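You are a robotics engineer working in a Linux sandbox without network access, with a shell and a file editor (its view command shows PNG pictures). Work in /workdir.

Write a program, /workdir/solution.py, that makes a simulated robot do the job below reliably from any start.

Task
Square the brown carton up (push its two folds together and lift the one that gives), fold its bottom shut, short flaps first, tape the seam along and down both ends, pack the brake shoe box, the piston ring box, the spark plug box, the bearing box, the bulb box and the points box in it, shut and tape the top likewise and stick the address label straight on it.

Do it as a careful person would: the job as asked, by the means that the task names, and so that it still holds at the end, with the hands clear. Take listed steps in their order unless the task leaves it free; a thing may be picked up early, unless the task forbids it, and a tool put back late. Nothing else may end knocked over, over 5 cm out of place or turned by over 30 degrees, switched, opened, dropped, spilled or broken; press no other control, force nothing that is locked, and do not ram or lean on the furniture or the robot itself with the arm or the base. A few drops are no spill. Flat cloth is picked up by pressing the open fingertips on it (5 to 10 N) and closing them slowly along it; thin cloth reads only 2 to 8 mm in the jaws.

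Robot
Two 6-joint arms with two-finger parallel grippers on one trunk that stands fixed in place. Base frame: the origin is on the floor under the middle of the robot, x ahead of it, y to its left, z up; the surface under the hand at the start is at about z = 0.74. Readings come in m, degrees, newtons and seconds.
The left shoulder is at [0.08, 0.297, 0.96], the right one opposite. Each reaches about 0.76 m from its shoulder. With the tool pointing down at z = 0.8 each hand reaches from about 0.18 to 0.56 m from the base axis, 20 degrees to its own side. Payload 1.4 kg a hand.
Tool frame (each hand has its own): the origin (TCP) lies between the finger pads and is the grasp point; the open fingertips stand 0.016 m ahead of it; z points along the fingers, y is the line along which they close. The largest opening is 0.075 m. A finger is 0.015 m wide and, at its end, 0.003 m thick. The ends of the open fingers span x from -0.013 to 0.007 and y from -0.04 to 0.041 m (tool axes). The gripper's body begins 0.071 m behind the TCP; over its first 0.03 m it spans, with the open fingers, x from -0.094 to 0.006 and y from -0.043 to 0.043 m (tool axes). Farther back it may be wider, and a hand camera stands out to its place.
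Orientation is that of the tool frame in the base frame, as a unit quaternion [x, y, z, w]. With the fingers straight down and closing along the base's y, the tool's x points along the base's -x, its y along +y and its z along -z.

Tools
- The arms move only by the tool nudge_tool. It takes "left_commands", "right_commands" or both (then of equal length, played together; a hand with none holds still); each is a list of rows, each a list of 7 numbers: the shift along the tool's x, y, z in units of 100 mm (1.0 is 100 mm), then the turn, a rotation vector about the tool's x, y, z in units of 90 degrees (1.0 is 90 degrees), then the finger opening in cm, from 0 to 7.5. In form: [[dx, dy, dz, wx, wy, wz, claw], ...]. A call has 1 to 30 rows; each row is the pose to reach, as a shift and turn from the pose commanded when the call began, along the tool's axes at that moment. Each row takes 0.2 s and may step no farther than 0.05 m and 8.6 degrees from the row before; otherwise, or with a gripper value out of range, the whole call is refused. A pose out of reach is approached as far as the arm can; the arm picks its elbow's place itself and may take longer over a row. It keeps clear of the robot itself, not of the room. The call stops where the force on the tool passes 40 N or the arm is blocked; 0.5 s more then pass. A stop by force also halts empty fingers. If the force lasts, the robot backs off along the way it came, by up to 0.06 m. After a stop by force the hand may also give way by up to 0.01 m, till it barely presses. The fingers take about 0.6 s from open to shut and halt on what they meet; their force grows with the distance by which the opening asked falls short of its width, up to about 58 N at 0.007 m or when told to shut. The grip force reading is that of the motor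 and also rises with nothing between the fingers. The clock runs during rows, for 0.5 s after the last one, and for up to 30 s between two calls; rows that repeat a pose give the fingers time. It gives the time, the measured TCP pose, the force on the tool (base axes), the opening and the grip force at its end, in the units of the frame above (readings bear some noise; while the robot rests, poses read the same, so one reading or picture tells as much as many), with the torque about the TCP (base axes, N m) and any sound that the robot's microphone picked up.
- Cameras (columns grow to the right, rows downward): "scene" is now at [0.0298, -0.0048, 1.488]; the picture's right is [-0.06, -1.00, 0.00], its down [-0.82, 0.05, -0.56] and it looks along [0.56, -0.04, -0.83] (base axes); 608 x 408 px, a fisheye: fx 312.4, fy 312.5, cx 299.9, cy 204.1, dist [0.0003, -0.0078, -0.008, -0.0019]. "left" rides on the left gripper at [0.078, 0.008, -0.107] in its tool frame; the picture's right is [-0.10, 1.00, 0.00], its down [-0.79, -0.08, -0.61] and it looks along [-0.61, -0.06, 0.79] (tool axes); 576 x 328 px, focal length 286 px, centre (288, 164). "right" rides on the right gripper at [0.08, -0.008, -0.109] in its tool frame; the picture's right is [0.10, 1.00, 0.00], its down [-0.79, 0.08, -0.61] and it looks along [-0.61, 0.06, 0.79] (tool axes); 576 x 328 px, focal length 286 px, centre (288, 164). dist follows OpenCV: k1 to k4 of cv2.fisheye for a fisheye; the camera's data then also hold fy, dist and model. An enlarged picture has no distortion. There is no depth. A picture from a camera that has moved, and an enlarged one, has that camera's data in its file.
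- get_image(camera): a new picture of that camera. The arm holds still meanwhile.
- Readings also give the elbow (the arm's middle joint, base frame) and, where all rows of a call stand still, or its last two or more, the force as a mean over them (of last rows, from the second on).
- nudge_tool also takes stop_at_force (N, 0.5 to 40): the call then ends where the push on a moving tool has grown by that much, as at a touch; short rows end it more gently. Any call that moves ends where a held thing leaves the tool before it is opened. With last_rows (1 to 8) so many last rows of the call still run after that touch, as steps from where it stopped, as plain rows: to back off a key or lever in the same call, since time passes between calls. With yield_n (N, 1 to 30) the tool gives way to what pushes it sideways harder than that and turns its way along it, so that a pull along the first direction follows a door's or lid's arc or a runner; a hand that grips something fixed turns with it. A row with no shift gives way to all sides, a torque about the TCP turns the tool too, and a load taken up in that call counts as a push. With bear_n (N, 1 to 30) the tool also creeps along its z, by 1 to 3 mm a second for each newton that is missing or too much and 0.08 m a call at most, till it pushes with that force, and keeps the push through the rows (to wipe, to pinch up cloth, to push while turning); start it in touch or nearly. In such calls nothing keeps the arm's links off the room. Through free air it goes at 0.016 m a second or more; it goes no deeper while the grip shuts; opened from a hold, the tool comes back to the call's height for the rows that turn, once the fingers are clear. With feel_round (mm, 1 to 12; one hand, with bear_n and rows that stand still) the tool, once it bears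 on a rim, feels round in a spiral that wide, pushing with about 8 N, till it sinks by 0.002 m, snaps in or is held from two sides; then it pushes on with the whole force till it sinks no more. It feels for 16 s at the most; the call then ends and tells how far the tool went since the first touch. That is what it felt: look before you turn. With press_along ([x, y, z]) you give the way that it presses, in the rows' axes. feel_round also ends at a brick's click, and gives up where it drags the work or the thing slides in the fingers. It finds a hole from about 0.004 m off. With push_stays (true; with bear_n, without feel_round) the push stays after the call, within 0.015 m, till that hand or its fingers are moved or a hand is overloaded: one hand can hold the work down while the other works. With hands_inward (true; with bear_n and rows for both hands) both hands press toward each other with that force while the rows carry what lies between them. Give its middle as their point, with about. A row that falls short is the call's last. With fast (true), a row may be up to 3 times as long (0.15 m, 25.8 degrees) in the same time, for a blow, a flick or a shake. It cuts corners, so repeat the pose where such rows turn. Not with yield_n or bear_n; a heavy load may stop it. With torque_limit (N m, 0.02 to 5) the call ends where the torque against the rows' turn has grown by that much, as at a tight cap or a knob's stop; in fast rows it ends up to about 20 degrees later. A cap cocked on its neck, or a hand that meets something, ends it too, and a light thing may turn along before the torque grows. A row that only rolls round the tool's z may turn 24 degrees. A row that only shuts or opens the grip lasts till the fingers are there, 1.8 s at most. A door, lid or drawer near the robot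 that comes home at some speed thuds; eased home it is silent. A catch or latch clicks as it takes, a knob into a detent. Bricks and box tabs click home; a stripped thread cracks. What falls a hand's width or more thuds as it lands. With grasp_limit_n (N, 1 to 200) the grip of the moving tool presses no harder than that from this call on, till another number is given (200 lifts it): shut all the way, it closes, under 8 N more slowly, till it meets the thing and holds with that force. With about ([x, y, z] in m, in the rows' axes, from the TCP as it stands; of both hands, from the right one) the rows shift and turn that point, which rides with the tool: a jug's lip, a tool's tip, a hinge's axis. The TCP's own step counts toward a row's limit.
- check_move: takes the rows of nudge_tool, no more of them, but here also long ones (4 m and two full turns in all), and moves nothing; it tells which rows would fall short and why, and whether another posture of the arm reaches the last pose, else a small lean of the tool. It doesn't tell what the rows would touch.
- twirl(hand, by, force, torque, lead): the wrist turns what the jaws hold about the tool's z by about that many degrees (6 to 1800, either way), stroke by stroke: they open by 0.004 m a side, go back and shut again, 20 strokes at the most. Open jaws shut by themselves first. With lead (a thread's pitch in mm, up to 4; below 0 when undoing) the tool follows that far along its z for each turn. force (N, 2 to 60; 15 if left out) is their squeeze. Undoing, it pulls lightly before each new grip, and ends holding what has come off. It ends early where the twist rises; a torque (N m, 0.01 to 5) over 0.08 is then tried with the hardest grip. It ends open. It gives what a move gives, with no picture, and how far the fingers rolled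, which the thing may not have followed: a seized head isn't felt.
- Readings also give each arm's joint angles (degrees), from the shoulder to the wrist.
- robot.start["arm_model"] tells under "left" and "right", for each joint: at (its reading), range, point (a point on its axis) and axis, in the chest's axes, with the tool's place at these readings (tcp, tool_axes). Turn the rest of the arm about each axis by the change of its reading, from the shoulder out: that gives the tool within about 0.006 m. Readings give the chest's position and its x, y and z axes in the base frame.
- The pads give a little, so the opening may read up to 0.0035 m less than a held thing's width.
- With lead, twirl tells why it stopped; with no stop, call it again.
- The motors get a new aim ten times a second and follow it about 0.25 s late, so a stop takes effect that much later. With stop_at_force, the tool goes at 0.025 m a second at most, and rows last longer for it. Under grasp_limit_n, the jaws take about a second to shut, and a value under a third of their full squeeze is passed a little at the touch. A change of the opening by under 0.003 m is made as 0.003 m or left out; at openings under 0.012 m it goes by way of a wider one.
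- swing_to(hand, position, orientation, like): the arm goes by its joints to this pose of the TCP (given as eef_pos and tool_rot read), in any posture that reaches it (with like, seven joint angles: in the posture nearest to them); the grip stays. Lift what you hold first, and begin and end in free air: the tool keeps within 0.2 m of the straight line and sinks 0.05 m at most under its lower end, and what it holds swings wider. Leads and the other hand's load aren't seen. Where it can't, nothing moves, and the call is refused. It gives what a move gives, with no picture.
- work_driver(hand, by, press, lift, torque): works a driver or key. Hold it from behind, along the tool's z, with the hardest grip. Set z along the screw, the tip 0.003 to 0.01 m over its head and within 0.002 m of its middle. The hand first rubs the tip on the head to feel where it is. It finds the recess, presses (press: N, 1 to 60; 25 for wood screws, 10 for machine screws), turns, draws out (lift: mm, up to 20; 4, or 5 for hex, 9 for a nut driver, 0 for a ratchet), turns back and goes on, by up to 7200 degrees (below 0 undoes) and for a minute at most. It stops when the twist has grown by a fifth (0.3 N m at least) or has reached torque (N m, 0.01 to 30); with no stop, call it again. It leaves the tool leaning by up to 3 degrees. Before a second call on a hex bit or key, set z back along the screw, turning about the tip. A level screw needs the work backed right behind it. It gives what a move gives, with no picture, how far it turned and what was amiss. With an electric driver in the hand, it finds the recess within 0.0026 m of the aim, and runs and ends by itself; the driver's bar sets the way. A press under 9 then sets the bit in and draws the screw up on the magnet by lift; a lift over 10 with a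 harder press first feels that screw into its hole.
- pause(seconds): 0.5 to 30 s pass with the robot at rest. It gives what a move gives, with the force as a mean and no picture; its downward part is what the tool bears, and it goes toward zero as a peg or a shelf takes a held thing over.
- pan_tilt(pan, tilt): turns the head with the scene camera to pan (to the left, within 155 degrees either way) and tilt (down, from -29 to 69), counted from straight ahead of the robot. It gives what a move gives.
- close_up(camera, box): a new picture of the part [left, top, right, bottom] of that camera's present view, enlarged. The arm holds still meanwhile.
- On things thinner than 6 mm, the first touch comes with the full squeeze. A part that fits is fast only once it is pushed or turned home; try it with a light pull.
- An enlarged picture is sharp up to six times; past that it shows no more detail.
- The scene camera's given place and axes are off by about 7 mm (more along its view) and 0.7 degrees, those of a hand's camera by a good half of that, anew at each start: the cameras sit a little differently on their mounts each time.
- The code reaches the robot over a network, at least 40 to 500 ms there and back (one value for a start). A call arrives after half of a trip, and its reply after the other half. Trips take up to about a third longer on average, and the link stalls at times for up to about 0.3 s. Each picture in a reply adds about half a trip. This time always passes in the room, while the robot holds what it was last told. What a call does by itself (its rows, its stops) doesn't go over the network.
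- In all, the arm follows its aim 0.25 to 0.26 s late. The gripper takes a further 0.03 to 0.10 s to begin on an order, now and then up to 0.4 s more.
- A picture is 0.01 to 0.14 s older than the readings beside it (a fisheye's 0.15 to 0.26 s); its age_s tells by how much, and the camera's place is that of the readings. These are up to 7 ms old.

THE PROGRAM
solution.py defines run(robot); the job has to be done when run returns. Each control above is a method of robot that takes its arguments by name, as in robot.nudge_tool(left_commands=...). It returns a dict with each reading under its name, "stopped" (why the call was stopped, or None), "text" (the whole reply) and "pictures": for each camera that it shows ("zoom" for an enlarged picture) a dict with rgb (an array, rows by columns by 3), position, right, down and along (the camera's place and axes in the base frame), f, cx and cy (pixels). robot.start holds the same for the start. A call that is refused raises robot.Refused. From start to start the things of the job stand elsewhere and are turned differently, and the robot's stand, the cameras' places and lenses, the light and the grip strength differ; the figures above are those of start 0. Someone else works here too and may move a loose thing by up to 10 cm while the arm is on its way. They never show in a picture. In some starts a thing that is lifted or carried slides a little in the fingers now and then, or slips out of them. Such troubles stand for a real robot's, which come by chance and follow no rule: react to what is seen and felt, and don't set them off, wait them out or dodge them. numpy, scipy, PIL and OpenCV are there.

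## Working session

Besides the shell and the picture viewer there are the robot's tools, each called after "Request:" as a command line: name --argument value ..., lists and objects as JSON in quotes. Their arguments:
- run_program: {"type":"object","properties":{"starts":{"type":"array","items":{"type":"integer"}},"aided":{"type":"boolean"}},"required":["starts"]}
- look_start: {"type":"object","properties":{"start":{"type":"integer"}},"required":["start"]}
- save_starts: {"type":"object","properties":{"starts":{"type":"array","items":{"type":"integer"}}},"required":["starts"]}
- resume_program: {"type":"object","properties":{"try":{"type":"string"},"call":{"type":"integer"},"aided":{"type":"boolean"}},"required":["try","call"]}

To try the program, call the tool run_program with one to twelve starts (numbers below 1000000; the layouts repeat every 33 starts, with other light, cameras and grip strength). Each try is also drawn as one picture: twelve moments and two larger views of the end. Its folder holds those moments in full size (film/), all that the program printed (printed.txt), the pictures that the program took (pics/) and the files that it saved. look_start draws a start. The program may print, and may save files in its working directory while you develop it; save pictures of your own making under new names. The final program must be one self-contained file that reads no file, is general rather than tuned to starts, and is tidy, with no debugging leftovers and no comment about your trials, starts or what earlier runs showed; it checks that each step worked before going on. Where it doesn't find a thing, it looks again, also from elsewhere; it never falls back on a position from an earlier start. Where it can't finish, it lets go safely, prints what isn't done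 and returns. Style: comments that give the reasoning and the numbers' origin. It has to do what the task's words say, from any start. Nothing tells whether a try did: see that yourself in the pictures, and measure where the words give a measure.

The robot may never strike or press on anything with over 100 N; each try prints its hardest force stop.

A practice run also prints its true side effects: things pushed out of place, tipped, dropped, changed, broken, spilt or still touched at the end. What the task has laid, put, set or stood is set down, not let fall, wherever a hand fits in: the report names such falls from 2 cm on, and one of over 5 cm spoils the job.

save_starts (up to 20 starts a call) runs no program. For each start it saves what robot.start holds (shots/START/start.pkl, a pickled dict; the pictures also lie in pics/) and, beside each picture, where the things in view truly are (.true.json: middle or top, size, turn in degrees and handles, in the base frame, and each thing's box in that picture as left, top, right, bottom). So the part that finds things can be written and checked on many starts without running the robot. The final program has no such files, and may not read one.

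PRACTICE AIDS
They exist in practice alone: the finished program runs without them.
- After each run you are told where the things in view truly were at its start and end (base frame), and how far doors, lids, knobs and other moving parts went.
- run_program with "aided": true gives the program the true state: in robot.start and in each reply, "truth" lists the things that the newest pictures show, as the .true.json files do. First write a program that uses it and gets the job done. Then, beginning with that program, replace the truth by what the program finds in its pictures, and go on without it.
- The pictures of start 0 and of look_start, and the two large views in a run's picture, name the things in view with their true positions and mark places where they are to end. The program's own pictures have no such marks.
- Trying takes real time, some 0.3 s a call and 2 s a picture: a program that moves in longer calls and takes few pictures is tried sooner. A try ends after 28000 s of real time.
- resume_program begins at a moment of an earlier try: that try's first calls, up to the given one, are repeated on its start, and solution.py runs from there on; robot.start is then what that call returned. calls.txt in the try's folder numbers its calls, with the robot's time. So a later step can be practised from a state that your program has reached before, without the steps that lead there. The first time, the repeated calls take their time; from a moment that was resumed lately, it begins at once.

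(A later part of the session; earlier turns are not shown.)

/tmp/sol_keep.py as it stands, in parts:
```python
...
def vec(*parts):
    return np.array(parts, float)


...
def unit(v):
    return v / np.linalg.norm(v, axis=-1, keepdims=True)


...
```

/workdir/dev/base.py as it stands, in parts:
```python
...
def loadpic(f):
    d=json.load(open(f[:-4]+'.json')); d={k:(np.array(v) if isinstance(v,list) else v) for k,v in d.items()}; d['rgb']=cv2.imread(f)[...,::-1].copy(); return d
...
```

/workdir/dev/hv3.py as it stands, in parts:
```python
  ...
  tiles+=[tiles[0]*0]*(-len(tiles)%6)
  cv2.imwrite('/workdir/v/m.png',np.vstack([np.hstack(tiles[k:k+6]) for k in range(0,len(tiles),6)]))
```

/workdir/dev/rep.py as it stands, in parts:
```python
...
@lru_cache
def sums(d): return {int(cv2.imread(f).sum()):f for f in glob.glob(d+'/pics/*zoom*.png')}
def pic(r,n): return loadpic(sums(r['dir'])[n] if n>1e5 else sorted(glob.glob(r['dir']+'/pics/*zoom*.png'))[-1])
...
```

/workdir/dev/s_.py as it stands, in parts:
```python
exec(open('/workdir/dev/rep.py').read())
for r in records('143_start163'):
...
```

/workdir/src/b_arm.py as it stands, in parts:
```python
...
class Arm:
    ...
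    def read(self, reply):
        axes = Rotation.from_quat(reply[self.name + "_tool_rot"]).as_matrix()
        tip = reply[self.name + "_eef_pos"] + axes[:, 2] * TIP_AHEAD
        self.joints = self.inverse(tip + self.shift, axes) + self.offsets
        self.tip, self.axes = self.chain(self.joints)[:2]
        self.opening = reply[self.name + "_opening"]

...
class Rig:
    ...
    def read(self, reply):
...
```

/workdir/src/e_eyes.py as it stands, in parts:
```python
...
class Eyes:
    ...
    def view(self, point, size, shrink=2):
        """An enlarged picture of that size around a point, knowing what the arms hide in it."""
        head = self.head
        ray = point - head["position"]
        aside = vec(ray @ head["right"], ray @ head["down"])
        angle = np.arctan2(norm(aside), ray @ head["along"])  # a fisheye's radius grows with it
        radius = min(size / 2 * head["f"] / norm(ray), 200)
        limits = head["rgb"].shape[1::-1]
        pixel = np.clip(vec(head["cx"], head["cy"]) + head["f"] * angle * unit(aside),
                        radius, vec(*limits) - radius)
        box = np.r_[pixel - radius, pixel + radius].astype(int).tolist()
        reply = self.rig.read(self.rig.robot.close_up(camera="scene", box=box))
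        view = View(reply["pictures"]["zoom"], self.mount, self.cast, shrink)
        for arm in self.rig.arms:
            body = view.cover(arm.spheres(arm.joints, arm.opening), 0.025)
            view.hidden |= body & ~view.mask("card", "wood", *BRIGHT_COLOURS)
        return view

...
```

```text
start 172: the program ran to its end; ended at 1696 s after 1020 calls; force stops 0; side effects: none; picture: runs/144_start172/film.png
truly, at the start (base frame, m): brown carton middle [0.491, -0.001, 0.742], turned -92.0 degrees; brake shoe box middle [0.67, 0.36, 0.758], turned 144.0 degrees; brown carton inside top [0.446, 0.0, 0.818], turned -92.0 degrees; piston ring box middle [0.434, 0.284, 0.749], turned 30.0 degrees; spark plug box middle [0.415, 0.168, 0.753], turned -40.0 degrees; bearing box middle [0.543, 0.404, 0.751], turned 94.0 degrees; bulb box middle [0.456, 0.39, 0.759], turned -78.0 degrees; points box middle [0.672, 0.201, 0.752], turned -51.0 degrees; address label middle [0.652, -0.493, 0.815], turned -95.0 degrees; brown carton back bottom flap middle [0.398, -0.148, 0.751], turned to 0.0 degrees (shut 90.0, open 0.0); brown carton front bottom flap middle [0.402, 0.002, 0.742], turned to 0.0 degrees (shut 90.0, open 0.0); brown carton left bottom flap middle [0.407, 0.037, 0.748], turned to 0.0 degrees (shut 90.0, open 0.0); brown carton back wall middle [0.487, -0.151, 0.751], turned to 178.0 degrees (shut 90.0, open 0.0); brown carton left wall middle [0.492, 0.034, 0.748], turned to 2.0 degrees (shut 90.0, open 0.0); brown carton back top flap middle [0.575, -0.153, 0.751], turned to 0.0 degrees (shut 90.0, open 0.0); brown carton front top flap middle [0.579, -0.003, 0.742], turned to 0.0 degrees (shut 90.0, open 0.0)
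truly, at the end (base frame, m): brown carton middle [0.399, 0.088, 0.792], turned 37.0 degrees; piston ring box middle [0.465, 0.009, 0.814], turned 129.0 degrees; address label middle [0.453, 0.006, 0.845], turned -52.0 degrees; red tape gun middle [0.591, -0.331, 0.769], turned 14.0 degrees; steel plate middle [0.493, 0.59, 0.753], turned -80.0 degrees; brown carton back top flap middle [0.474, 0.0, 0.843], turned to 90.2 degrees (shut 90.0, open 0.0); brown carton left top flap middle [0.388, -0.015, 0.839], turned to 90.5 degrees (shut 90.0, open 0.0); plate rest middle [0.568, 0.59, 0.746], turned -90.0 degrees; brown carton back wall middle [0.497, -0.031, 0.792], turned to 92.5 degrees (shut 90.0, open 0.0)
truly, parts that move: brown carton back bottom flap turns from 90 (shut) to 0 (open) degrees: 0 at the start, -2.8 to 90.3 on the way, 90 at the end; brown carton front bottom flap turns from 90 (shut) to 0 (open) degrees: 0 at the start, -1.4 to 90.4 on the way, 90 at the end; brown carton left bottom flap turns from 90 (shut) to 0 (open) degrees: 0 at the start, 0 to 154.9 on the way, 89.7 at the end; brown carton back wall turns from 90 (shut) to 0 (open) degrees: 178 at the start, 45 to 178 on the way, 92.5 at the end; brown carton left wall turns from 90 (shut) to 0 (open) degrees: 2 at the start, 2 to 135 on the way, 87.5 at the end; brown carton back top flap turns from 90 (shut) to 0 (open) degrees: 0 at the start, 0 to 90.4 on the way, 90.2 at the end; brown carton front top flap turns from 90 (shut) to 0 (open) degrees: 0 at the start, -0.4 to 90.4 on the way, 90.2 at the end; brown carton left top flap turns from 90 (shut) to 0 (open) degrees: 0 at the start, 0 to 152.4 on the way, 90.5 at the end
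the tape has not been laid in one piece; trying again
the tape has not been laid in one piece; trying again
Done.
calls 1020 t 1695.9 real 1569

start 173: the program ran to its end; ended at 1575 s after 960 calls; force stops 0; side effects: points box was let fall 2 cm into its place; picture: runs/144_start173/film.png
truly, at the start (base frame, m): brown carton middle [0.445, 0.079, 0.742], turned -88.0 degrees; brake shoe box middle [0.523, 0.505, 0.758], turned -1.0 degrees; brown carton inside top [0.4, 0.078, 0.818], turned -88.0 degrees; piston ring box middle [0.51, 0.293, 0.749], turned 1.0 degrees; spark plug box middle [0.622, 0.344, 0.753], turned 174.0 degrees; bearing box middle [0.477, 0.373, 0.751], turned -106.0 degrees; bulb box middle [0.373, 0.276, 0.759], turned -134.0 degrees; points box middle [0.264, 0.286, 0.752], turned -51.0 degrees; address label middle [0.454, -0.392, 0.815], turned -81.0 degrees; brown carton back bottom flap middle [0.362, -0.074, 0.751], turned to 0.0 degrees (shut 90.0, open 0.0); brown carton front bottom flap middle [0.356, 0.076, 0.742], turned to 0.0 degrees (shut 90.0, open 0.0); brown carton left bottom flap middle [0.359, 0.111, 0.748], turned to 0.0 degrees (shut 90.0, open 0.0); brown carton back wall middle [0.451, -0.07, 0.751], turned to 178.0 degrees (shut 90.0, open 0.0); brown carton left wall middle [0.444, 0.115, 0.748], turned to 2.0 degrees (shut 90.0, open 0.0); red tape gun middle [0.418, -0.249, 0.769], turned 1.0 degrees; brown carton back top flap middle [0.54, -0.067, 0.751], turned to 0.0 degrees (shut 90.0, open 0.0)
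truly, at the end (base frame, m): brown carton middle [0.51, 0.036, 0.792], turned -88.0 degrees; piston ring box middle [0.406, 0.028, 0.814], turned 5.0 degrees; address label middle [0.455, 0.031, 0.845], turned 5.0 degrees; label feeder middle [0.504, -0.373, 0.777], turned -99.0 degrees; red tape gun middle [0.441, -0.247, 0.769], turned 1.0 degrees; brown carton right top flap middle [0.435, -0.044, 0.839], turned to 90.0 degrees (shut 90.0, open 0.0); brown carton right wall middle [0.438, -0.082, 0.792], turned to 87.4 degrees (shut 90.0, open 0.0); brown carton left top flap middle [0.433, 0.103, 0.839], turned to 90.3 degrees (shut 90.0, open 0.0); carton leaflet middle [0.695, -0.057, 0.873], turned -92.0 degrees; brown carton front top flap middle [0.472, 0.034, 0.843], turned to 90.3 degrees (shut 90.0, open 0.0); brown carton left wall middle [0.43, 0.141, 0.792], turned to 87.4 degrees (shut 90.0, open 0.0); brown carton back top flap middle [0.395, 0.025, 0.843], turned to 90.2 degrees (shut 90.0, open 0.0)
truly, parts that move: brown carton back bottom flap turns from 90 (shut) to 0 (open) degrees: 0 at the start, -1.7 to 90.4 on the way, 90 at the end; brown carton front bottom flap turns from 90 (shut) to 0 (open) degrees: 0 at the start, -0.4 to 90.4 on the way, 90 at the end; brown carton left bottom flap turns from 90 (shut) to 0 (open) degrees: 0 at the start, 0 to 155 on the way, 89.7 at the end; brown carton back wall turns from 90 (shut) to 0 (open) degrees: 178 at the start, 45 to 178 on the way, 92.6 at the end; brown carton left wall turns from 90 (shut) to 0 (open) degrees: 2 at the start, 2 to 135 on the way, 87.4 at the end; brown carton back top flap turns from 90 (shut) to 0 (open) degrees: 0 at the start, -0.1 to 90.3 on the way, 90.2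 at the end; brown carton left top flap turns from 90 (shut) to 0 (open) degrees: 0 at the start, 0 to 152.4 on the way, 90.3 at the end; brown carton front top flap turns from 90 (shut) to 0 (open) degrees: 0 at the start, 0 to 90.3 on the way, 90.3 at the end
Done.
calls 960 t 1575.2 real 1434

start 174: the program ran to its end; ended at 1758 s after 900 calls; force stops 0; side effects: none; picture: runs/144_start174/film.png
truly, at the start (base frame, m): brown carton middle [0.432, 0.143, 0.742], turned -69.0 degrees; brake shoe box middle [0.592, 0.459, 0.758], turned -88.0 degrees; brown carton inside top [0.391, 0.127, 0.818], turned -69.0 degrees; piston ring box middle [0.586, 0.282, 0.749], turned 24.0 degrees; spark plug box middle [0.509, 0.54, 0.753], turned 89.0 degrees; bearing box middle [0.486, 0.364, 0.751], turned 3.0 degrees; bulb box middle [0.354, 0.503, 0.759], turned -145.0 degrees; points box middle [0.419, 0.347, 0.752], turned -83.0 degrees; address label middle [0.604, -0.384, 0.815], turned -83.0 degrees; brown carton front bottom flap middle [0.349, 0.111, 0.742], turned to 0.0 degrees (shut 90.0, open 0.0); brown carton left bottom flap middle [0.34, 0.145, 0.748], turned to 0.0 degrees (shut 90.0, open 0.0); brown carton back bottom flap middle [0.403, -0.029, 0.751], turned to 0.0 degrees (shut 90.0, open 0.0); brown carton left wall middle [0.42, 0.176, 0.748], turned to 2.0 degrees (shut 90.0, open 0.0); brown carton left top flap middle [0.499, 0.206, 0.748], turned to 0.0 degrees (shut 90.0, open 0.0); brown carton back wall middle [0.486, 0.003, 0.751], turned to 178.0 degrees (shut 90.0, open 0.0); brown carton front top flap middle [0.515, 0.175, 0.742], turned to 0.0 degrees (shut 90.0, open 0.0)
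truly, at the end (base frame, m): brown carton middle [0.488, -0.011, 0.792], turned -126.0 degrees; piston ring box middle [0.401, 0.045, 0.814], turned -33.0 degrees; address label middle [0.44, 0.012, 0.845], turned -36.0 degrees; red tape gun middle [0.472, -0.234, 0.769], turned 7.0 degrees; label feeder middle [0.63, -0.381, 0.777], turned -83.0 degrees; brown carton right top flap middle [0.379, -0.028, 0.839], turned to 90.0 degrees (shut 90.0, open 0.0); brown carton front top flap middle [0.457, 0.012, 0.843], turned to 90.3 degrees (shut 90.0, open 0.0); brown carton right wall middle [0.358, -0.06, 0.792], turned to 87.4 degrees (shut 90.0, open 0.0)
truly, parts that move: brown carton front bottom flap turns from 90 (shut) to 0 (open) degrees: 0 at the start, -1.8 to 90.3 on the way, 90 at the end; brown carton left bottom flap turns from 90 (shut) to 0 (open) degrees: 0 at the start, 0 to 152.4 on the way, 89.7 at the end; brown carton back bottom flap turns from 90 (shut) to 0 (open) degrees: 0 at the start, -2.7 to 90.4 on the way, 90 at the end; brown carton left wall turns from 90 (shut) to 0 (open) degrees: 2 at the start, 2 to 135 on the way, 87.4 at the end; brown carton left top flap turns from 90 (shut) to 0 (open) degrees: 0 at the start, 0 to 152.4 on the way, 90.8 at the end; brown carton back wall turns from 90 (shut) to 0 (open) degrees: 178 at the start, 45 to 178 on the way, 92.6 at the end; brown carton front top flap turns from 90 (shut) to 0 (open) degrees: 0 at the start, -0.6 to 90.3 on the way, 90.3 at the end; brown carton back top flap turns from 90 (shut) to 0 (open) degrees: 0 at the start, 0 to 90.4 on the way, 90.2 at the end
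Done.
calls 900 t 1757.1 real 1534

start 175: the program ran to its end; ended at 1786 s after 942 calls; force stops 0; side effects: none; picture: runs/144_start175/film.png
truly, at the start (base frame, m): brown carton middle [0.464, 0.086, 0.742], turned -99.0 degrees; brake shoe box middle [0.387, 0.326, 0.758], turned -57.0 degrees; brown carton inside top [0.42, 0.093, 0.818], turned -99.0 degrees; piston ring box middle [0.558, 0.271, 0.749], turned 4.0 degrees; spark plug box middle [0.695, 0.276, 0.753], turned -90.0 degrees; bearing box middle [0.673, 0.413, 0.751], turned 94.0 degrees; bulb box middle [0.442, 0.528, 0.759], turned 35.0 degrees; points box middle [0.514, 0.413, 0.752], turned -67.0 degrees; address label middle [0.692, -0.375, 0.815], turned -90.0 degrees; brown carton back bottom flap middle [0.354, -0.048, 0.751], turned to 0.0 degrees (shut 90.0, open 0.0); brown carton front bottom flap middle [0.377, 0.1, 0.742], turned to 0.0 degrees (shut 90.0, open 0.0); brown carton left bottom flap middle [0.386, 0.134, 0.748], turned to 0.0 degrees (shut 90.0, open 0.0); brown carton back wall middle [0.442, -0.062, 0.751], turned to 178.0 degrees (shut 90.0, open 0.0); brown carton left wall middle [0.47, 0.121, 0.748], turned to 2.0 degrees (shut 90.0, open 0.0); brown carton back top flap middle [0.529, -0.075, 0.751], turned to 0.0 degrees (shut 90.0, open 0.0); brown carton front top flap middle [0.552, 0.073, 0.742], turned to 0.0 degrees (shut 90.0, open 0.0)
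truly, at the end (base frame, m): brown carton middle [0.388, 0.094, 0.792], turned 31.0 degrees; piston ring box middle [0.448, 0.007, 0.814], turned 35.0 degrees; address label middle [0.447, 0.005, 0.845], turned -57.0 degrees; red tape gun middle [0.502, -0.253, 0.769], turned -6.0 degrees; brown carton back top flap middle [0.453, -0.001, 0.843], turned to 90.2 degrees (shut 90.0, open 0.0); brown carton back wall middle [0.473, -0.034, 0.792], turned to 92.6 degrees (shut 90.0, open 0.0); brown carton left top flap middle [0.367, -0.007, 0.839], turned to 90.5 degrees (shut 90.0, open 0.0); label feeder middle [0.717, -0.375, 0.777], turned -90.0 degrees
truly, parts that move: brown carton back bottom flap turns from 90 (shut) to 0 (open) degrees: 0 at the start, -4.8 to 90.4 on the way, 90 at the end; brown carton front bottom flap turns from 90 (shut) to 0 (open) degrees: 0 at the start, -0.6 to 90.3 on the way, 90 at the end; brown carton left bottom flap turns from 90 (shut) to 0 (open) degrees: 0 at the start, 0 to 151.6 on the way, 89.7 at the end; brown carton back wall turns from 90 (shut) to 0 (open) degrees: 178 at the start, 45 to 178 on the way, 92.6 at the end; brown carton left wall turns from 90 (shut) to 0 (open) degrees: 2 at the start, 2 to 135 on the way, 87.4 at the end; brown carton back top flap turns from 90 (shut) to 0 (open) degrees: 0 at the start, -1.2 to 90.3 on the way, 90.2 at the end; brown carton front top flap turns from 90 (shut) to 0 (open) degrees: 0 at the start, -0.7 to 90.3 on the way, 90.2 at the end; brown carton left top flap turns from 90 (shut) to 0 (open) degrees: 0 at the start, 0 to 152.4 on the way, 90.5 at the end
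Done.
calls 942 t 1785.1 real 1511

start 176: the program ran to its end; ended at 1645 s after 880 calls; force stops 0; side effects: none; picture: runs/144_start176/film.png
truly, at the start (base frame, m): brown carton middle [0.478, 0.055, 0.742], turned -90.0 degrees; brake shoe box middle [0.62, 0.401, 0.758], turned -93.0 degrees; brown carton inside top [0.433, 0.055, 0.818], turned -90.0 degrees; piston ring box middle [0.654, 0.241, 0.749], turned -121.0 degrees; spark plug box middle [0.365, 0.434, 0.753], turned 88.0 degrees; bearing box middle [0.521, 0.319, 0.751], turned -44.0 degrees; bulb box middle [0.48, 0.427, 0.759], turned -176.0 degrees; points box middle [0.334, 0.266, 0.752], turned -171.0 degrees; address label middle [0.593, -0.425, 0.815], turned -90.0 degrees; brown carton back bottom flap middle [0.389, -0.095, 0.751], turned to 0.0 degrees (shut 90.0, open 0.0); brown carton front bottom flap middle [0.389, 0.055, 0.742], turned to 0.0 degrees (shut 90.0, open 0.0); brown carton left bottom flap middle [0.393, 0.09, 0.748], turned to 0.0 degrees (shut 90.0, open 0.0); brown carton back wall middle [0.478, -0.095, 0.751], turned to 178.0 degrees (shut 90.0, open 0.0); brown carton left wall middle [0.478, 0.09, 0.748], turned to 2.0 degrees (shut 90.0, open 0.0); brown carton back top flap middle [0.567, -0.095, 0.751], turned to 0.0 degrees (shut 90.0, open 0.0); steel plate middle [0.443, 0.64, 0.753], turned -80.0 degrees
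truly, at the end (base frame, m): brown carton middle [0.388, 0.092, 0.792], turned 32.0 degrees; piston ring box middle [0.449, 0.005, 0.814], turned 34.0 degrees; address label middle [0.444, 0.004, 0.845], turned -58.0 degrees; red tape gun middle [0.512, -0.294, 0.769], turned 6.0 degrees; label feeder middle [0.619, -0.425, 0.777], turned -90.0 degrees; brown carton back top flap middle [0.455, -0.002, 0.843], turned to 90.2 degrees (shut 90.0, open 0.0); brown carton left top flap middle [0.369, -0.01, 0.839], turned to 90.5 degrees (shut 90.0, open 0.0); brown carton back wall middle [0.475, -0.035, 0.792], turned to 92.5 degrees (shut 90.0, open 0.0)
truly, parts that move: brown carton back bottom flap turns from 90 (shut) to 0 (open) degrees: 0 at the start, -1.5 to 90.3 on the way, 90 at the end; brown carton front bottom flap turns from 90 (shut) to 0 (open) degrees: 0 at the start, -0.6 to 90.4 on the way, 90 at the end; brown carton left bottom flap turns from 90 (shut) to 0 (open) degrees: 0 at the start, 0 to 155.3 on the way, 89.7 at the end; brown carton back wall turns from 90 (shut) to 0 (open) degrees: 178 at the start, 45 to 178 on the way, 92.5 at the end; brown carton left wall turns from 90 (shut) to 0 (open) degrees: 2 at the start, 2 to 135 on the way, 87.5 at the end; brown carton back top flap turns from 90 (shut) to 0 (open) degrees: 0 at the start, 0 to 90.4 on the way, 90.2 at the end; brown carton left top flap turns from 90 (shut) to 0 (open) degrees: 0 at the start, 0 to 152.3 on the way, 90.5 at the end; brown carton front top flap turns from 90 (shut) to 0 (open) degrees: 0 at the start, -0.4 to 90.3 on the way, 90.2 at the end
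Done.
calls 880 t 1644.4 real 1431
```

View /workdir/runs/144_start172/film.png

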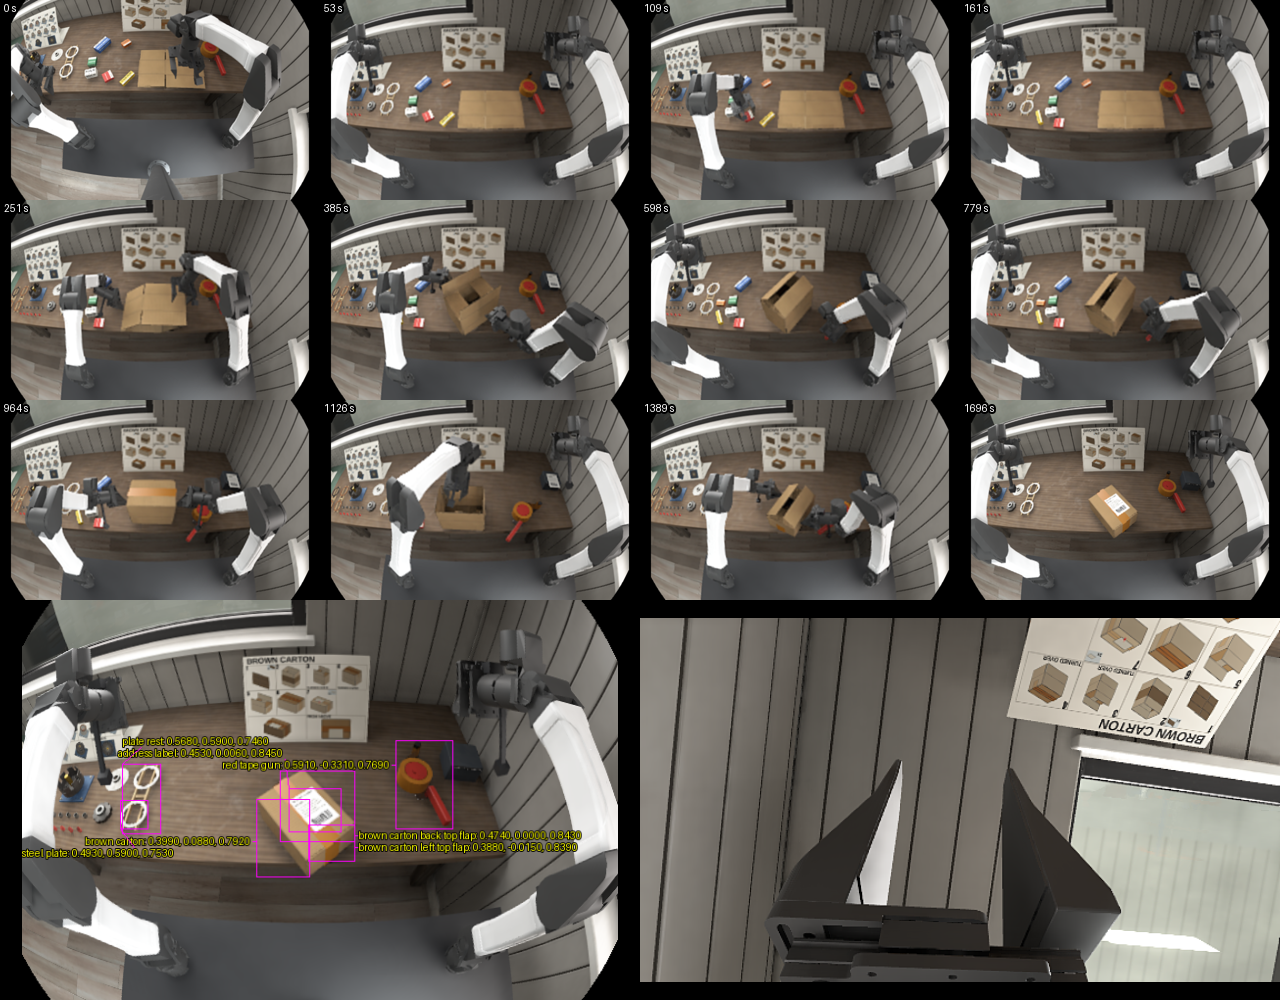

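```bash
cd /workdir; cat src/i_tape.py; grep -a "=====\|PRINT\|snap" runs/144_start172/log.txt | cut -c1-150; ls runs/144_start172/film
```

```text
# ------------------------------------------------------------------------------------------- tape

GUN_TILTS, TAPING_TILT = np.arange(0, 41, 5), 15  # of the fingers on the handle


def gun_grasps(gun, reverse, tilts):
    """Fingertip points and tool axes on the handle, from above.

    The gun lies pointing away from the robot, and can only be taken with the hand's body towards
    the roller. To tape, the wrist needs the reverse grasp; so the gun is parked crosswise, where
    both are in reach, and taken anew. With the body over the roll, the hand has to keep back.
    """
    axes = rot(Y, -np.asarray(tilts, float)) @ DOWN @ rot(Z, 180 * reverse)
    along = [-0.046 if reverse else np.interp(tilt, (0, 25), (-0.066, -0.048)) for tilt in tilts]
    return gun.origin + grid(along, [-0.016], [-0.021]).T @ gun.axes.T, gun.axes @ axes


def gun_ease(bench, gun, reverse, things):
    tilts = [TAPING_TILT] if reverse else GUN_TILTS
    return bench.ease_from_above(bench.right, *gun_grasps(gun, reverse, tilts), things, 0.06)


def taping_spot(bench):
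    """At the seam's near end the wrist passes the robot's trunk; at x = 0.405 it would meet it."""
    return np.maximum(bench.spot, 0.435 * X)


def parking_room(bench, gun, things):
    """How far a lying gun keeps from the things, the turning carton and the table's edge."""
    spheres, spots = gun.points(), vec(bench.spot, taping_spot(bench))
    return min(min(thing.gap(spheres).min() for thing in things),
               (cdist(spots[:, :2], spheres[:, :2]) - spheres[:, 3]).min() - 0.14,
               gun.centre[0] - bench.eyes.edge - 0.04)


def parking_place(bench):
    """A place for the gun, out of the carton's way, where both grasps are in reach."""
    things = bench.things(bench.items[GUN], bench.carton)
    here, options = gun_ease(bench, bench.items[GUN], False, things), []
    for x, y, yaw in grid(np.arange(bench.eyes.edge + 0.02, bench.eyes.edge + 0.22, 0.015),
                          np.arange(-0.4, -0.12, 0.015), range(-110, -39, 5)).T:
        gun = Gun(vec(x, y, Gun.HEIGHT), rot(Z, yaw))
        if (room := parking_room(bench, gun, things)) > 0:
            ease = min(np.minimum(here, gun_ease(bench, gun, False, things)).max(),
                       gun_ease(bench, gun, True, things)[0])
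            merit = min(ease, 1.3) + min(room / 0.03, 1.3) + min(ease, room / 0.02, 1)
            options.append((merit, gun))
    if not options:
        raise Trouble("there is no room to park the tape gun")
    return max(options, key=lambda option: option[0])[1]


def take_gun(bench, reverse, tilt):
    arm, gun = bench.right, bench.items[GUN]
    (tip,), (axes,) = gun_grasps(gun, reverse, [tilt])
    bench.descend(arm, GUN, Goal(tip, axes, 0.06))
    gripped = (gun.at(Gun.GRIP) - arm.tip) @ axes * (1, 0, 1)  # the jaws centre the handle
    held = Gun(gripped - axes.T @ gun.axes @ Gun.GRIP, axes.T @ gun.axes)
    bench.lift(arm, Load(GUN, held, gun, Gun.HANDLE, Gun.WEIGHT, held.at(Gun.ROLLER)), FULL_GRIP)


def move_gun(bench, place):
    """Carry the gun to a place, with the hand's body over the roll."""
    gun = bench.items[GUN]
    ease = np.minimum(*(gun_ease(bench, at, False, bench.things(gun)) for at in (gun, place)))
    if ease.max() < -1.5:
        raise Trouble("the hand can't get at the tape gun")
    take_gun(bench, False, GUN_TILTS[np.argmax(np.minimum(ease, 1) - 0.005 * abs(GUN_TILTS - 20))])
    bench.gun_home = bench.gun_home or gun
    bench.put_down(bench.right, place)
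    bench.rest()
    if shifted(place, bench.see(GUN), 0.025, 12, 360):
        raise Trouble("the tape gun is not where it was put")


class Seam:
    """Taping one seam, from its far end (on the right) to its near one. Places are those of the
    roller's axle: along the seam from its middle, and above the hinges.

    The tape takes only under more than 3 N, and parts where it is not pressed on for 4 cm. Along
    the seam the arm gives by 17 mm a newton, so a roller that was pressed round a corner would
    shoot ahead. It is therefore pressed on up to each corner, lifted round it and pressed on again.
    """

    RADIUS = Gun.ROLLER_RADIUS

    def __init__(self, bench):
        self.rig, self.arm, self.carton = bench.rig, bench.right, bench.carton
        self.along = self.above = None  # as last read
        self.start = self.top = None  # as read with the roller on the far wall, and on the top
        self.laid = None  # where the tape was last heard to take on the top
        self.on_wall, self.on_top = 5.5, 8  # N; downwards, more is lost to friction in the joints

    def goal(self, along, above, lean=0):
        """The gun stands on its roller, with the handle leaning forwards."""
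        axes = self.carton.axes @ rot(X, -lean) @ np.column_stack([-Z, -Y, -X])
        return self.arm.holding(Gun(self.carton.at(0, along, above) - axes @ Gun.ROLLER, axes))

    def roll(self, along, above, lean=0, forward=0, down=0, step=0.006, hold=0):
        arm, (across, ahead, _) = self.arm, self.carton.axes.T
        free = [across] + [ahead] * (not forward) + [Z] * (not down)
        arm.trim = sum(direction * (direction @ arm.trim) for direction in free)
        goal = replace(self.goal(along, above, lean), push=forward * ahead - down * Z)
        self.rig.move({arm: goal}, step=step, turn=3, hold=hold)
        _, self.along, self.above = (arm.contact() - self.carton.at(0, 0, 0)) @ self.carton.axes
        if not down or self.above > above - 0.01:  # or else it has dropped over the edge
            arm.correct(free, gain=0.5)

    def hover(self, along, above, lean=0):
        for _ in range(4):
            self.roll(along, above, lean, step=0.012, hold=1)
            if max(abs(self.along - along), abs(self.above - above)) < 0.004:
                break

    def listen(self, may_snap=False):
        """Tape that sticks is heard to rip off the roll, and to snap if it parts."""
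        heard, self.rig.heard = self.rig.heard, []
        if "rip" not in heard or "snap" in heard and not may_snap:
            self.break_off()

    def break_off(self):
        """Give this strip up, and cut it while the left hand still holds the carton."""
        arm = self.arm
        away = self.carton.axes @ ((-0.06, -0.025, 0.11) if self.along < 0 else (-0.02, 0, 0.13))
        arm.trim = np.zeros(3)
        self.rig.move({arm: [Goal(arm.tip + by, arm.aim.axes) for by in (0, away)]}, step=0.012)
        raise Trouble("the tape has not been laid in one piece")

    def feel(self):
        """The roller's place is in doubt by over 1 cm. So it runs up the far wall, too lightly
        for the tape to take, until the wall gives out."""
        self.roll(-LONG - 0.045, -0.03, step=0.015, hold=1)
        self.start = -LONG - self.RADIUS
        for _ in range(2):
            self.roll(self.start, -0.028, forward=1.6, step=0.0025, hold=2)
            self.start = self.along
        for above in np.arange(-0.018, 0.045, 0.004):
            self.roll(self.start, above, forward=1.6)
            if self.above < -0.008:
                self.start = self.along
            elif (over := min(self.along - self.start, self.RADIUS)) > 0.004:
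                corner = self.above - np.sqrt(over * (2 * self.RADIUS - over))
                self.top = corner + 0.003 + self.RADIUS  # the long flaps lie on the wall's edge
                return
        raise Trouble("the roller does not find the carton's edge")

    def press_harder(self):
        self.on_wall, self.on_top = min(self.on_wall + 1.5, 8.5), min(self.on_top + 2, 14)

    def up_far_wall(self):
        """Each end is 0.045 long: just short of the end that comes up from the other seam. The
        tape is heard every 2 cm; where it falls silent, the roller goes back and presses harder."""
        level = self.top - self.RADIUS
        for _ in range(3):
            self.roll(self.start - 0.01, self.above)
            self.hover(self.start - 0.008, level - 0.042)
            self.roll(self.start, level - 0.042, forward=self.on_wall, hold=2)
            self.rig.heard = []
            for depth in (0.034, 0.026, 0.019, 0.013, 0.011):
                if self.above < level - 0.015:
                    self.roll(self.start, level - depth, forward=self.on_wall)
            if "rip" in self.rig.heard:
                break
            self.press_harder()
        self.listen(may_snap=True)

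    def along_top(self, along, lean, lighter=0.0):
        count = self.rig.heard.count("rip")
        for _ in range(3):
            self.roll(along, self.top, lean, down=self.on_top - lighter)
            if self.above > self.top - 0.004:
                self.top = self.above
            if self.rig.heard.count("rip") > count:
                self.laid = self.along
            if self.along < self.laid + 0.029 or self.above < self.top - 0.008:
                return
            self.press_harder()
            self.roll(self.laid, self.top, lean, down=self.on_top)
        self.break_off()

    def to_middle(self):
        self.roll(self.start - 0.003, self.above)
        self.hover(self.start - 0.003, self.top + 0.01)
        self.hover(self.start + 0.022, self.top + 0.008)
        self.roll(self.start + 0.023, self.top, down=self.on_top, hold=1)
        self.laid, self.top = self.along, self.above
        for along in np.linspace(self.start + 0.04, 0, 5):
            self.along_top(along, np.interp(along, (-0.1, 0), (0, 5)))
        self.listen()

    def over_near_edge(self):
        """The handle leans ever farther forwards, so that the roller can reach down the near wall;
        at 54 degrees the side plate would lift it off the top. For the edge it feels its way."""
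        last = self.start + 2 * LONG - 0.015
        for along in np.linspace(0.015, last, 5):
            self.along_top(along, 5 + 38 * along / last)
        for along in np.arange(last + 0.005, last + 0.07, 0.005):
            if self.above > self.top - 0.01:
                self.along_top(along, 43, lighter=2.5)
        self.listen()

    def down_near_wall(self):
        level = self.top - self.RADIUS
        self.hover(self.along + 0.003, level - 0.014, 46)
        self.roll(self.along, level - 0.014, 48, forward=-self.on_wall, hold=1)
        end = self.along
        self.roll(end, level - 0.03, 54, forward=-self.on_wall, step=0.004)
        if "snap" in self.rig.heard:
            self.break_off()
        for depth in (0.039, 0.044, 0.046):
            if self.above > level - 0.042:
                self.roll(end, level - depth, 54, forward=-self.on_wall, step=0.004)
        for away in np.arange(0.004, 0.13, 0.02):  # drawn away by 0.1, the tape is cut
            self.roll(end + away, level - 0.048 + 0.3 * away, 54 - 300 * away)
        if not {"rip", "snap"} <= set(self.rig.heard):
            self.break_off()


def lay_tape(bench):
    """Run the tape up the far end wall, along the seam and down the near one, and cut it."""
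    rig, left, right = bench.rig, bench.left, bench.right
    carton = bench.see_carton()
    seam = Seam(bench)

    def straddle(along, above, jaws, force=0):
        return Goal(carton.at(0, along, 0.003 + above), carton.axes @ tilted(-90, 42, 0), jaws,
                    -force * Z)

    def steady(out, above, force=0):
        return Goal(carton.at(0.052 + out, 0.03, 0.003 + above), tilted(-85, 49, -118), 0,
                    -force * Z)

    bench.go({right: seam.goal(-LONG - 0.05, 0.035)})
    bench.check_hold(right)
    gripped = right.load
    held = bench.eyes.seek("the tape gun", bench.eyes.held_gun, right, gripped.thing)
    right.load = replace(gripped, thing=held, contact=held.at(Gun.ROLLER))
    # The open left hand straddles the seam and presses both long flaps shut.
    bench.approach({left: straddle(0.06, 0.08, WIDE)})
    rig.move({left: [straddle(0.06, 0.05, WIDE), straddle(0.06, 0, WIDE, 10)]}, step=0.008, hold=2)
    rig.move({left: straddle(0.06, 0, 0.035, 14)}, hold=5)
    bench.carton = replace(carton, flaps=np.full(4, 90.0))
    seam.feel()
    seam.up_far_wall()
    seam.to_middle()
    # The tape now holds the flaps; the left hand moves aside and holds the carton instead.
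    rig.move({left: [straddle(0.06, 0, 0.035), straddle(0.11, 0.04, 0.035)]}, step=0.012)
    rig.move({left: straddle(0.11, 0.04, 0).moved(0.08 * carton.axes[:, 0])})
    bench.go({left: steady(0.02, 0.04)})
    rig.move({left: [steady(0, 0), steady(0, 0, 17)]}, step=0.008)
    seam.over_near_edge()
    seam.down_near_wall()
    bench.carton.taped = True
    rig.move({left: [steady(0, 0.005), steady(0.06, 0.05)]}, step=0.012)
    seam.roll(LONG + 0.1, 0.06, 10, step=0.02)
    if norm(turn_between(gripped.thing.axes, held.axes)) < 7:  # so much may be the wrist's error
        right.load = gripped
    bench.rest(left)


def tape(bench):
    gun = bench.see(GUN)
    spot = taping_spot(bench)  # the farther off, the more the far end is turned into reach
    slide(bench, replace(bench.carton, centre=spot, yaw=np.interp(spot[0], (0.41, 0.45), (63, 59))))
    if (not bench.gun_home or parking_room(bench, gun, bench.fixtures) < 0
            or gun_ease(bench, gun, True, bench.things(gun))[0] < 0.3):
        move_gun(bench, parking_place(bench))
    if not bench.carton.taped:  # or else the gun was lost only on its way back
        take_gun(bench, True, TAPING_TILT)
        lay_tape(bench)
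        bench.put_down(bench.right, bench.right.load.source)
        bench.rest()
    if not bench.eyes.seam_taped(bench.see_carton(replace(bench.carton, taped=False))):
        raise Trouble("the tape does not cover the seam")
    bench.carton = replace(bench.carton, flaps=np.full(4, 90.0), taped=True)


def return_gun(bench):
    if shifted(bench.gun_home, bench.see(GUN), 0.025, 12, 360):
        move_gun(bench, bench.gun_home)


  0    0.0 ===== 0 looking over the table real 0
 73   91.7 ===== 1 making room real 93
159  202.1 ===== 2 squaring the carton real 205
197  284.7 ===== 3 standing it on its top real 273
218  324.2 ===== 4 folding the short bottom flaps real 308
243  359.6 ===== 5 folding the long bottom flaps real 334
280  435.9 ===== 6 taping the bottom real 393
363  577.1    !  heard: snap
363  577.1 PRINT the tape has not been laid in one piece; trying again
376  604.7 ===== 6 taping the bottom real 559
441  711.4    !  heard: snap
441  711.4 PRINT the tape has not been laid in one piece; trying again
454  739.7 ===== 6 taping the bottom real 682
545  884.6    !  heard: snap
559  914.6 ===== 7 laying the carton down real 845
590  981.6 ===== 8 standing it upright real 903
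607 1012.6 ===== 9 packing the boxes real 929
771 1245.8 ===== 10 folding the short top flaps real 1122
802 1297.2 ===== 11 folding the long top flaps real 1166
839 1378.5 ===== 12 taping the top real 1233
925 1509.0    !  heard: snap
939 1537.4 ===== 13 sticking on the label real 1429
997 1658.4 ===== 14 putting the tape gun back real 1545
1020 1695.9 PRINT Done.
00_0s.png
01_53s.png
02_109s.png
03_161s.png
04_251s.png
05_385s.png
06_598s.png
07_779s.png
08_964s.png
09_1126s.png
10_1389s.png
11_1696s.png
```

```bash
cd /workdir; dev/m 144_start172 340 364 | cut -c1-110; echo; dev/m 144_start172 420 442 | cut -c1-110; echo;  dev/m 144_start172 484 506 | cut -c1-110; cat > dev/ends.py <<'E'
exec(open('/workdir/dev/rep.py').read())
ims=[]
for d in sorted(glob.glob(f'/workdir/runs/{sys.argv[1]}_*')):
    fs=sorted(glob.glob(d+'/pics/*zoom*.png'),key=lambda f:int(os.path.basename(f).split('_')[0]))
    for f in fs[::-1]:
        p=loadpic(f); q=vec(.44,.02,.83)-p['position']
        if unit(q)@p['along']>0.995: break
    x,y,z=(q@p[k] for k in('right','down','along')); u,v=p['cx']+p['f']*x/z,p['cy']+p['f']*y/z; r=p['f']*.165/z
    im=cv2.warpAffine(p['rgb'][...,::-1],np.array([[160/r,0,160-u*160/r],[0,160/r,150-v*160/r]]),(320,320)); cv2.putText(im,d[-3:],(3,18),0,.6,(255,255,255),2); ims.append(im)
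ims+=[ims[0]*0]*(-len(ims)%4)
cv2.imwrite('/workdir/v/m.png',np.vstack([np.hstack(ims[k:k+4]) for k in range(0,len(ims),4)]))
E
python dev/ends.py 144
```

```text
340 r [.566 -.036 .882] e[0 1 2] o21.8 
341 ! heard: rip
341 r [.557 -.03 .876] e[-2 2 -4] F6 o21.8 
342 r [.555 -.032 .877] e[-4 0 -11] F6 o21.8 
343 r [.555 -.034 .888] e[-5 -1 -7] F6 o21.8 
344 r [.555 -.033 .899] e[-4 0 -3] F6 o21.8 
345 r [.555 -.032 .91] e[-4 0 1] F6 o21.8 
346 r [.567 -.032 .923] e[-1 5 14] o21.8 
347 r [.567 -.033 .888] e[1 3 9] o21.8 
348 r [.565 -.035 .881] e[-1 2 2] o21.8 
349 r [.555 -.03 .875] e[-4 2 -5] F7 o21.8 
350 r [.554 -.031 .876] e[-5 1 -12] F7 o21.8 
351 r [.553 -.032 .89] e[-6 0 -6] F7 o21.8 
352 r [.553 -.033 .903] e[-6 0 1] F7 o21.8 
353 r [.553 -.032 .91] e[-6 0 1] F7 o21.8 
354 r [.569 -.032 .922] e[1 5 13] o21.8 
355 r [.565 -.033 .884] e[-1 4 5] o21.8 
356 r [.568 -.034 .884] e[2 3 5] o21.8 
357 r [.566 -.036 .877] e[-1 1 -2] o21.8 
358 r [.553 -.03 .875] e[-6 3 -5] F8 o21.8 
359 r [.552 -.031 .877] e[-8 1 -10] F8 o21.8 
360 r [.55 -.033 .891] e[-9 0 -5] F8 o21.8 
361 r [.55 -.033 .905] e[-9 0 2] F8 o21.8 
362 r [.551 -.03 .914] e[-8 2 5] F8 o21.8 
363 ! heard: snap
363 r [.549 -.09 1.026] e[0 4 3] o21.8 
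363 PRINT the tape has not been laid in one piece; trying again
364 l [.399 .047 .932] e[5 -5 11] o35.2 r [.548 -.09 1.029] e[-1 1 3] o21.8 

420 r [.549 -.036 .88] e[-4 0 -2] F6 o21.8 
421 r [.549 -.038 .883] e[-5 -2 -8] F6 o21.8 
422 r [.549 -.037 .894] e[-4 -1 -4] F6 o21.8 
423 r [.55 -.036 .907] e[-4 1 1] F6 o21.8 
424 r [.55 -.036 .914] e[-3 1 3] F6 o21.8 
425 r [.565 -.036 .924] e[3 5 10] o21.8 
426 r [.562 -.036 .886] e[2 4 4] o21.8 
427 ! heard: rip
427 r [.55 -.033 .878] e[-3 3 -4] F7 o21.8 
428 r [.55 -.033 .88] e[-4 3 -11] F7 o21.8 
429 r [.547 -.035 .89] e[-6 1 -8] F7 o21.8 
430 r [.547 -.036 .902] e[-6 0 -3] F7 o21.8 
431 r [.547 -.036 .914] e[-7 0 3] F7 o21.8 
432 r [.563 -.036 .929] e[1 6 15] o21.8 
433 r [.559 -.037 .89] e[-1 3 8] o21.8 
434 r [.561 -.039 .888] e[0 2 5] o21.8 
435 r [.561 -.039 .885] e[1 1 3] o21.8 
436 r [.547 -.032 .877] e[-6 4 -5] F8 o21.8 
437 r [.544 -.035 .88] e[-9 1 -10] F8 o21.9 
438 r [.543 -.036 .893] e[-10 0 -5] F8 o21.9 
439 r [.544 -.034 .902] e[-9 2 -3] F8 o21.9 
440 r [.545 -.032 .915] e[-8 4 3] F8 o21.9 
441 ! heard: snap
441 r [.537 -.093 1.028] e[-2 4 4] o21.8 
441 PRINT the tape has not been laid in one piece; trying again
442 l [.399 .055 .93] e[3 -3 9] o35.7 r [.536 -.092 1.029] e[-1 1 1] o21.8 

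484 r [.556 -.029 .886] e[-3 0 -3] F2 o21.8 
485 r [.556 -.028 .887] e[-1 0 -2] F2 o21.8 
486 r [.555 -.028 .892] e[-1 -1 -7] F2 o21.8 
487 r [.556 -.028 .901] e[0 -1 -2] F2 o21.8 
488 r [.556 -.027 .907] e[0 0 0] F2 o21.8 
489 r [.556 -.027 .912] e[0 0 1] F2 o21.8 
490 r [.556 -.027 .915] e[0 0 0] F2 o21.8 
491 r [.556 -.027 .92] e[0 0 1] F2 o21.8 
492 r [.555 -.026 .925] e[-1 2 2] F2 o21.8 
493 r [.553 -.025 .928] e[-3 3 1] F2 o21.8 
494 r [.551 -.025 .932] e[-5 3 1] F2 o21.8 
495 r [.563 -.027 .945] e[-2 5 13] o21.8 
496 r [.562 -.03 .887] e[-1 1 5] o21.8 
497 r [.563 -.031 .887] e[0 1 4] o21.8 
498 r [.562 -.031 .883] e[-1 1 0] o21.8 
499 ! heard: rip
499 r [.553 -.027 .875] e[-3 1 -8] F6 o21.8 
500 r [.551 -.029 .878] e[-4 -1 -13] F6 o21.8 
501 ! heard: rip
501 r [.551 -.029 .892] e[-5 -1 -6] F6 o21.8 
502 ! heard: rip
502 r [.551 -.028 .905] e[-4 0 -1] F6 o21.8 
503 r [.552 -.027 .913] e[-4 0 2] F6 o21.8 
504 r [.558 -.028 .919] e[0 1 5] o21.8 
505 r [.564 -.027 .958] e[5 2 11] o21.8 
506 r [.562 -.027 .953] e[3 2 6] o21.8 
```

View /workdir/v/m.png

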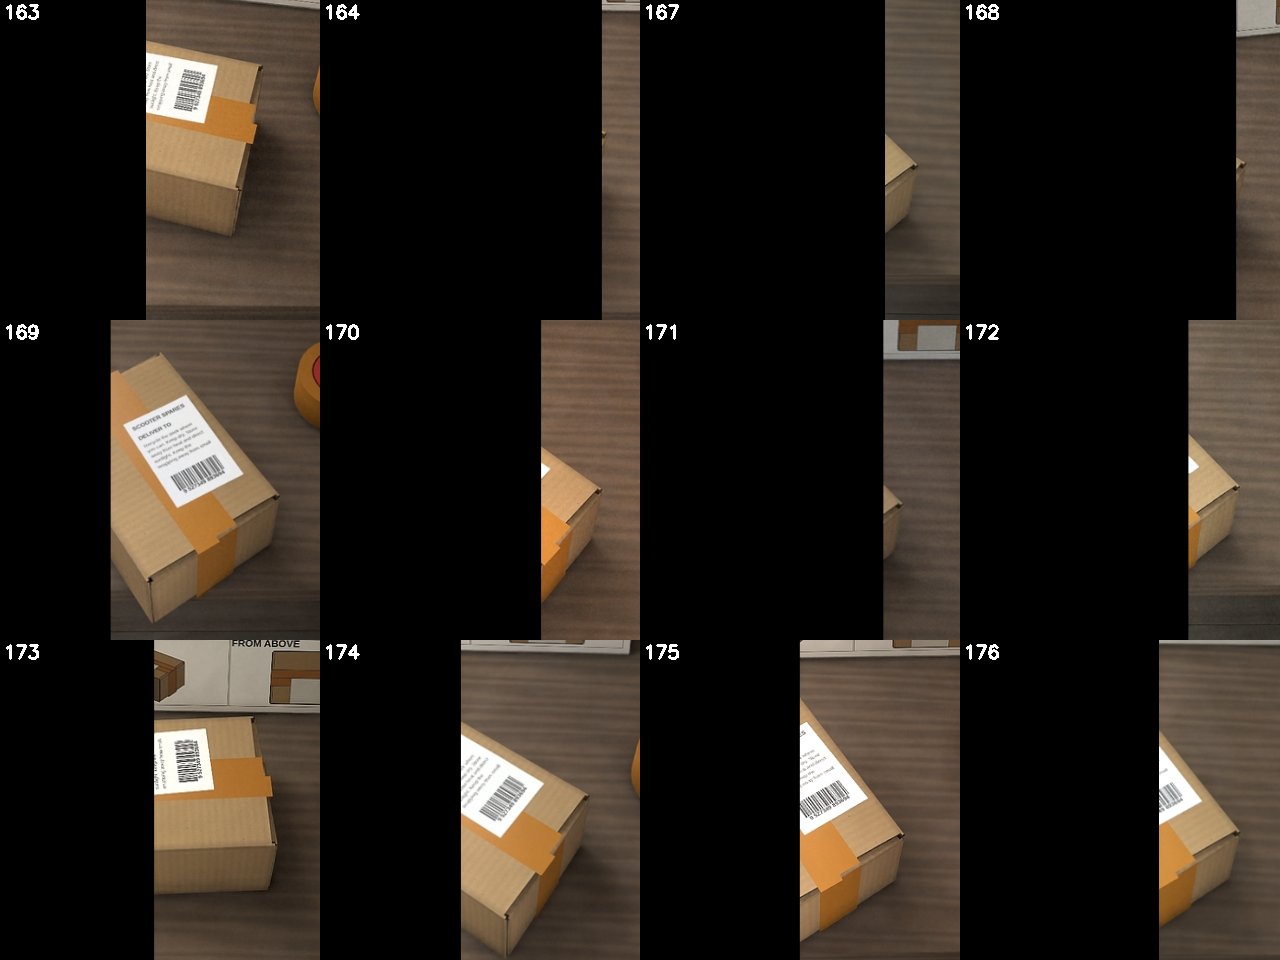

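```bash
cd /workdir; python - <<'E'
s=open('dev/ends.py').read()
s=s.replace("if unit(q)@p['along']>0.995: break","x,y,z=(q@p[k] for k in('right','down','along'))\n        if abs(p['cx']+p['f']*x/z-304)<110: break")
open('dev/ends.py','w').write(s)
E
python dev/ends.py 144
```

```text
(no output)
```

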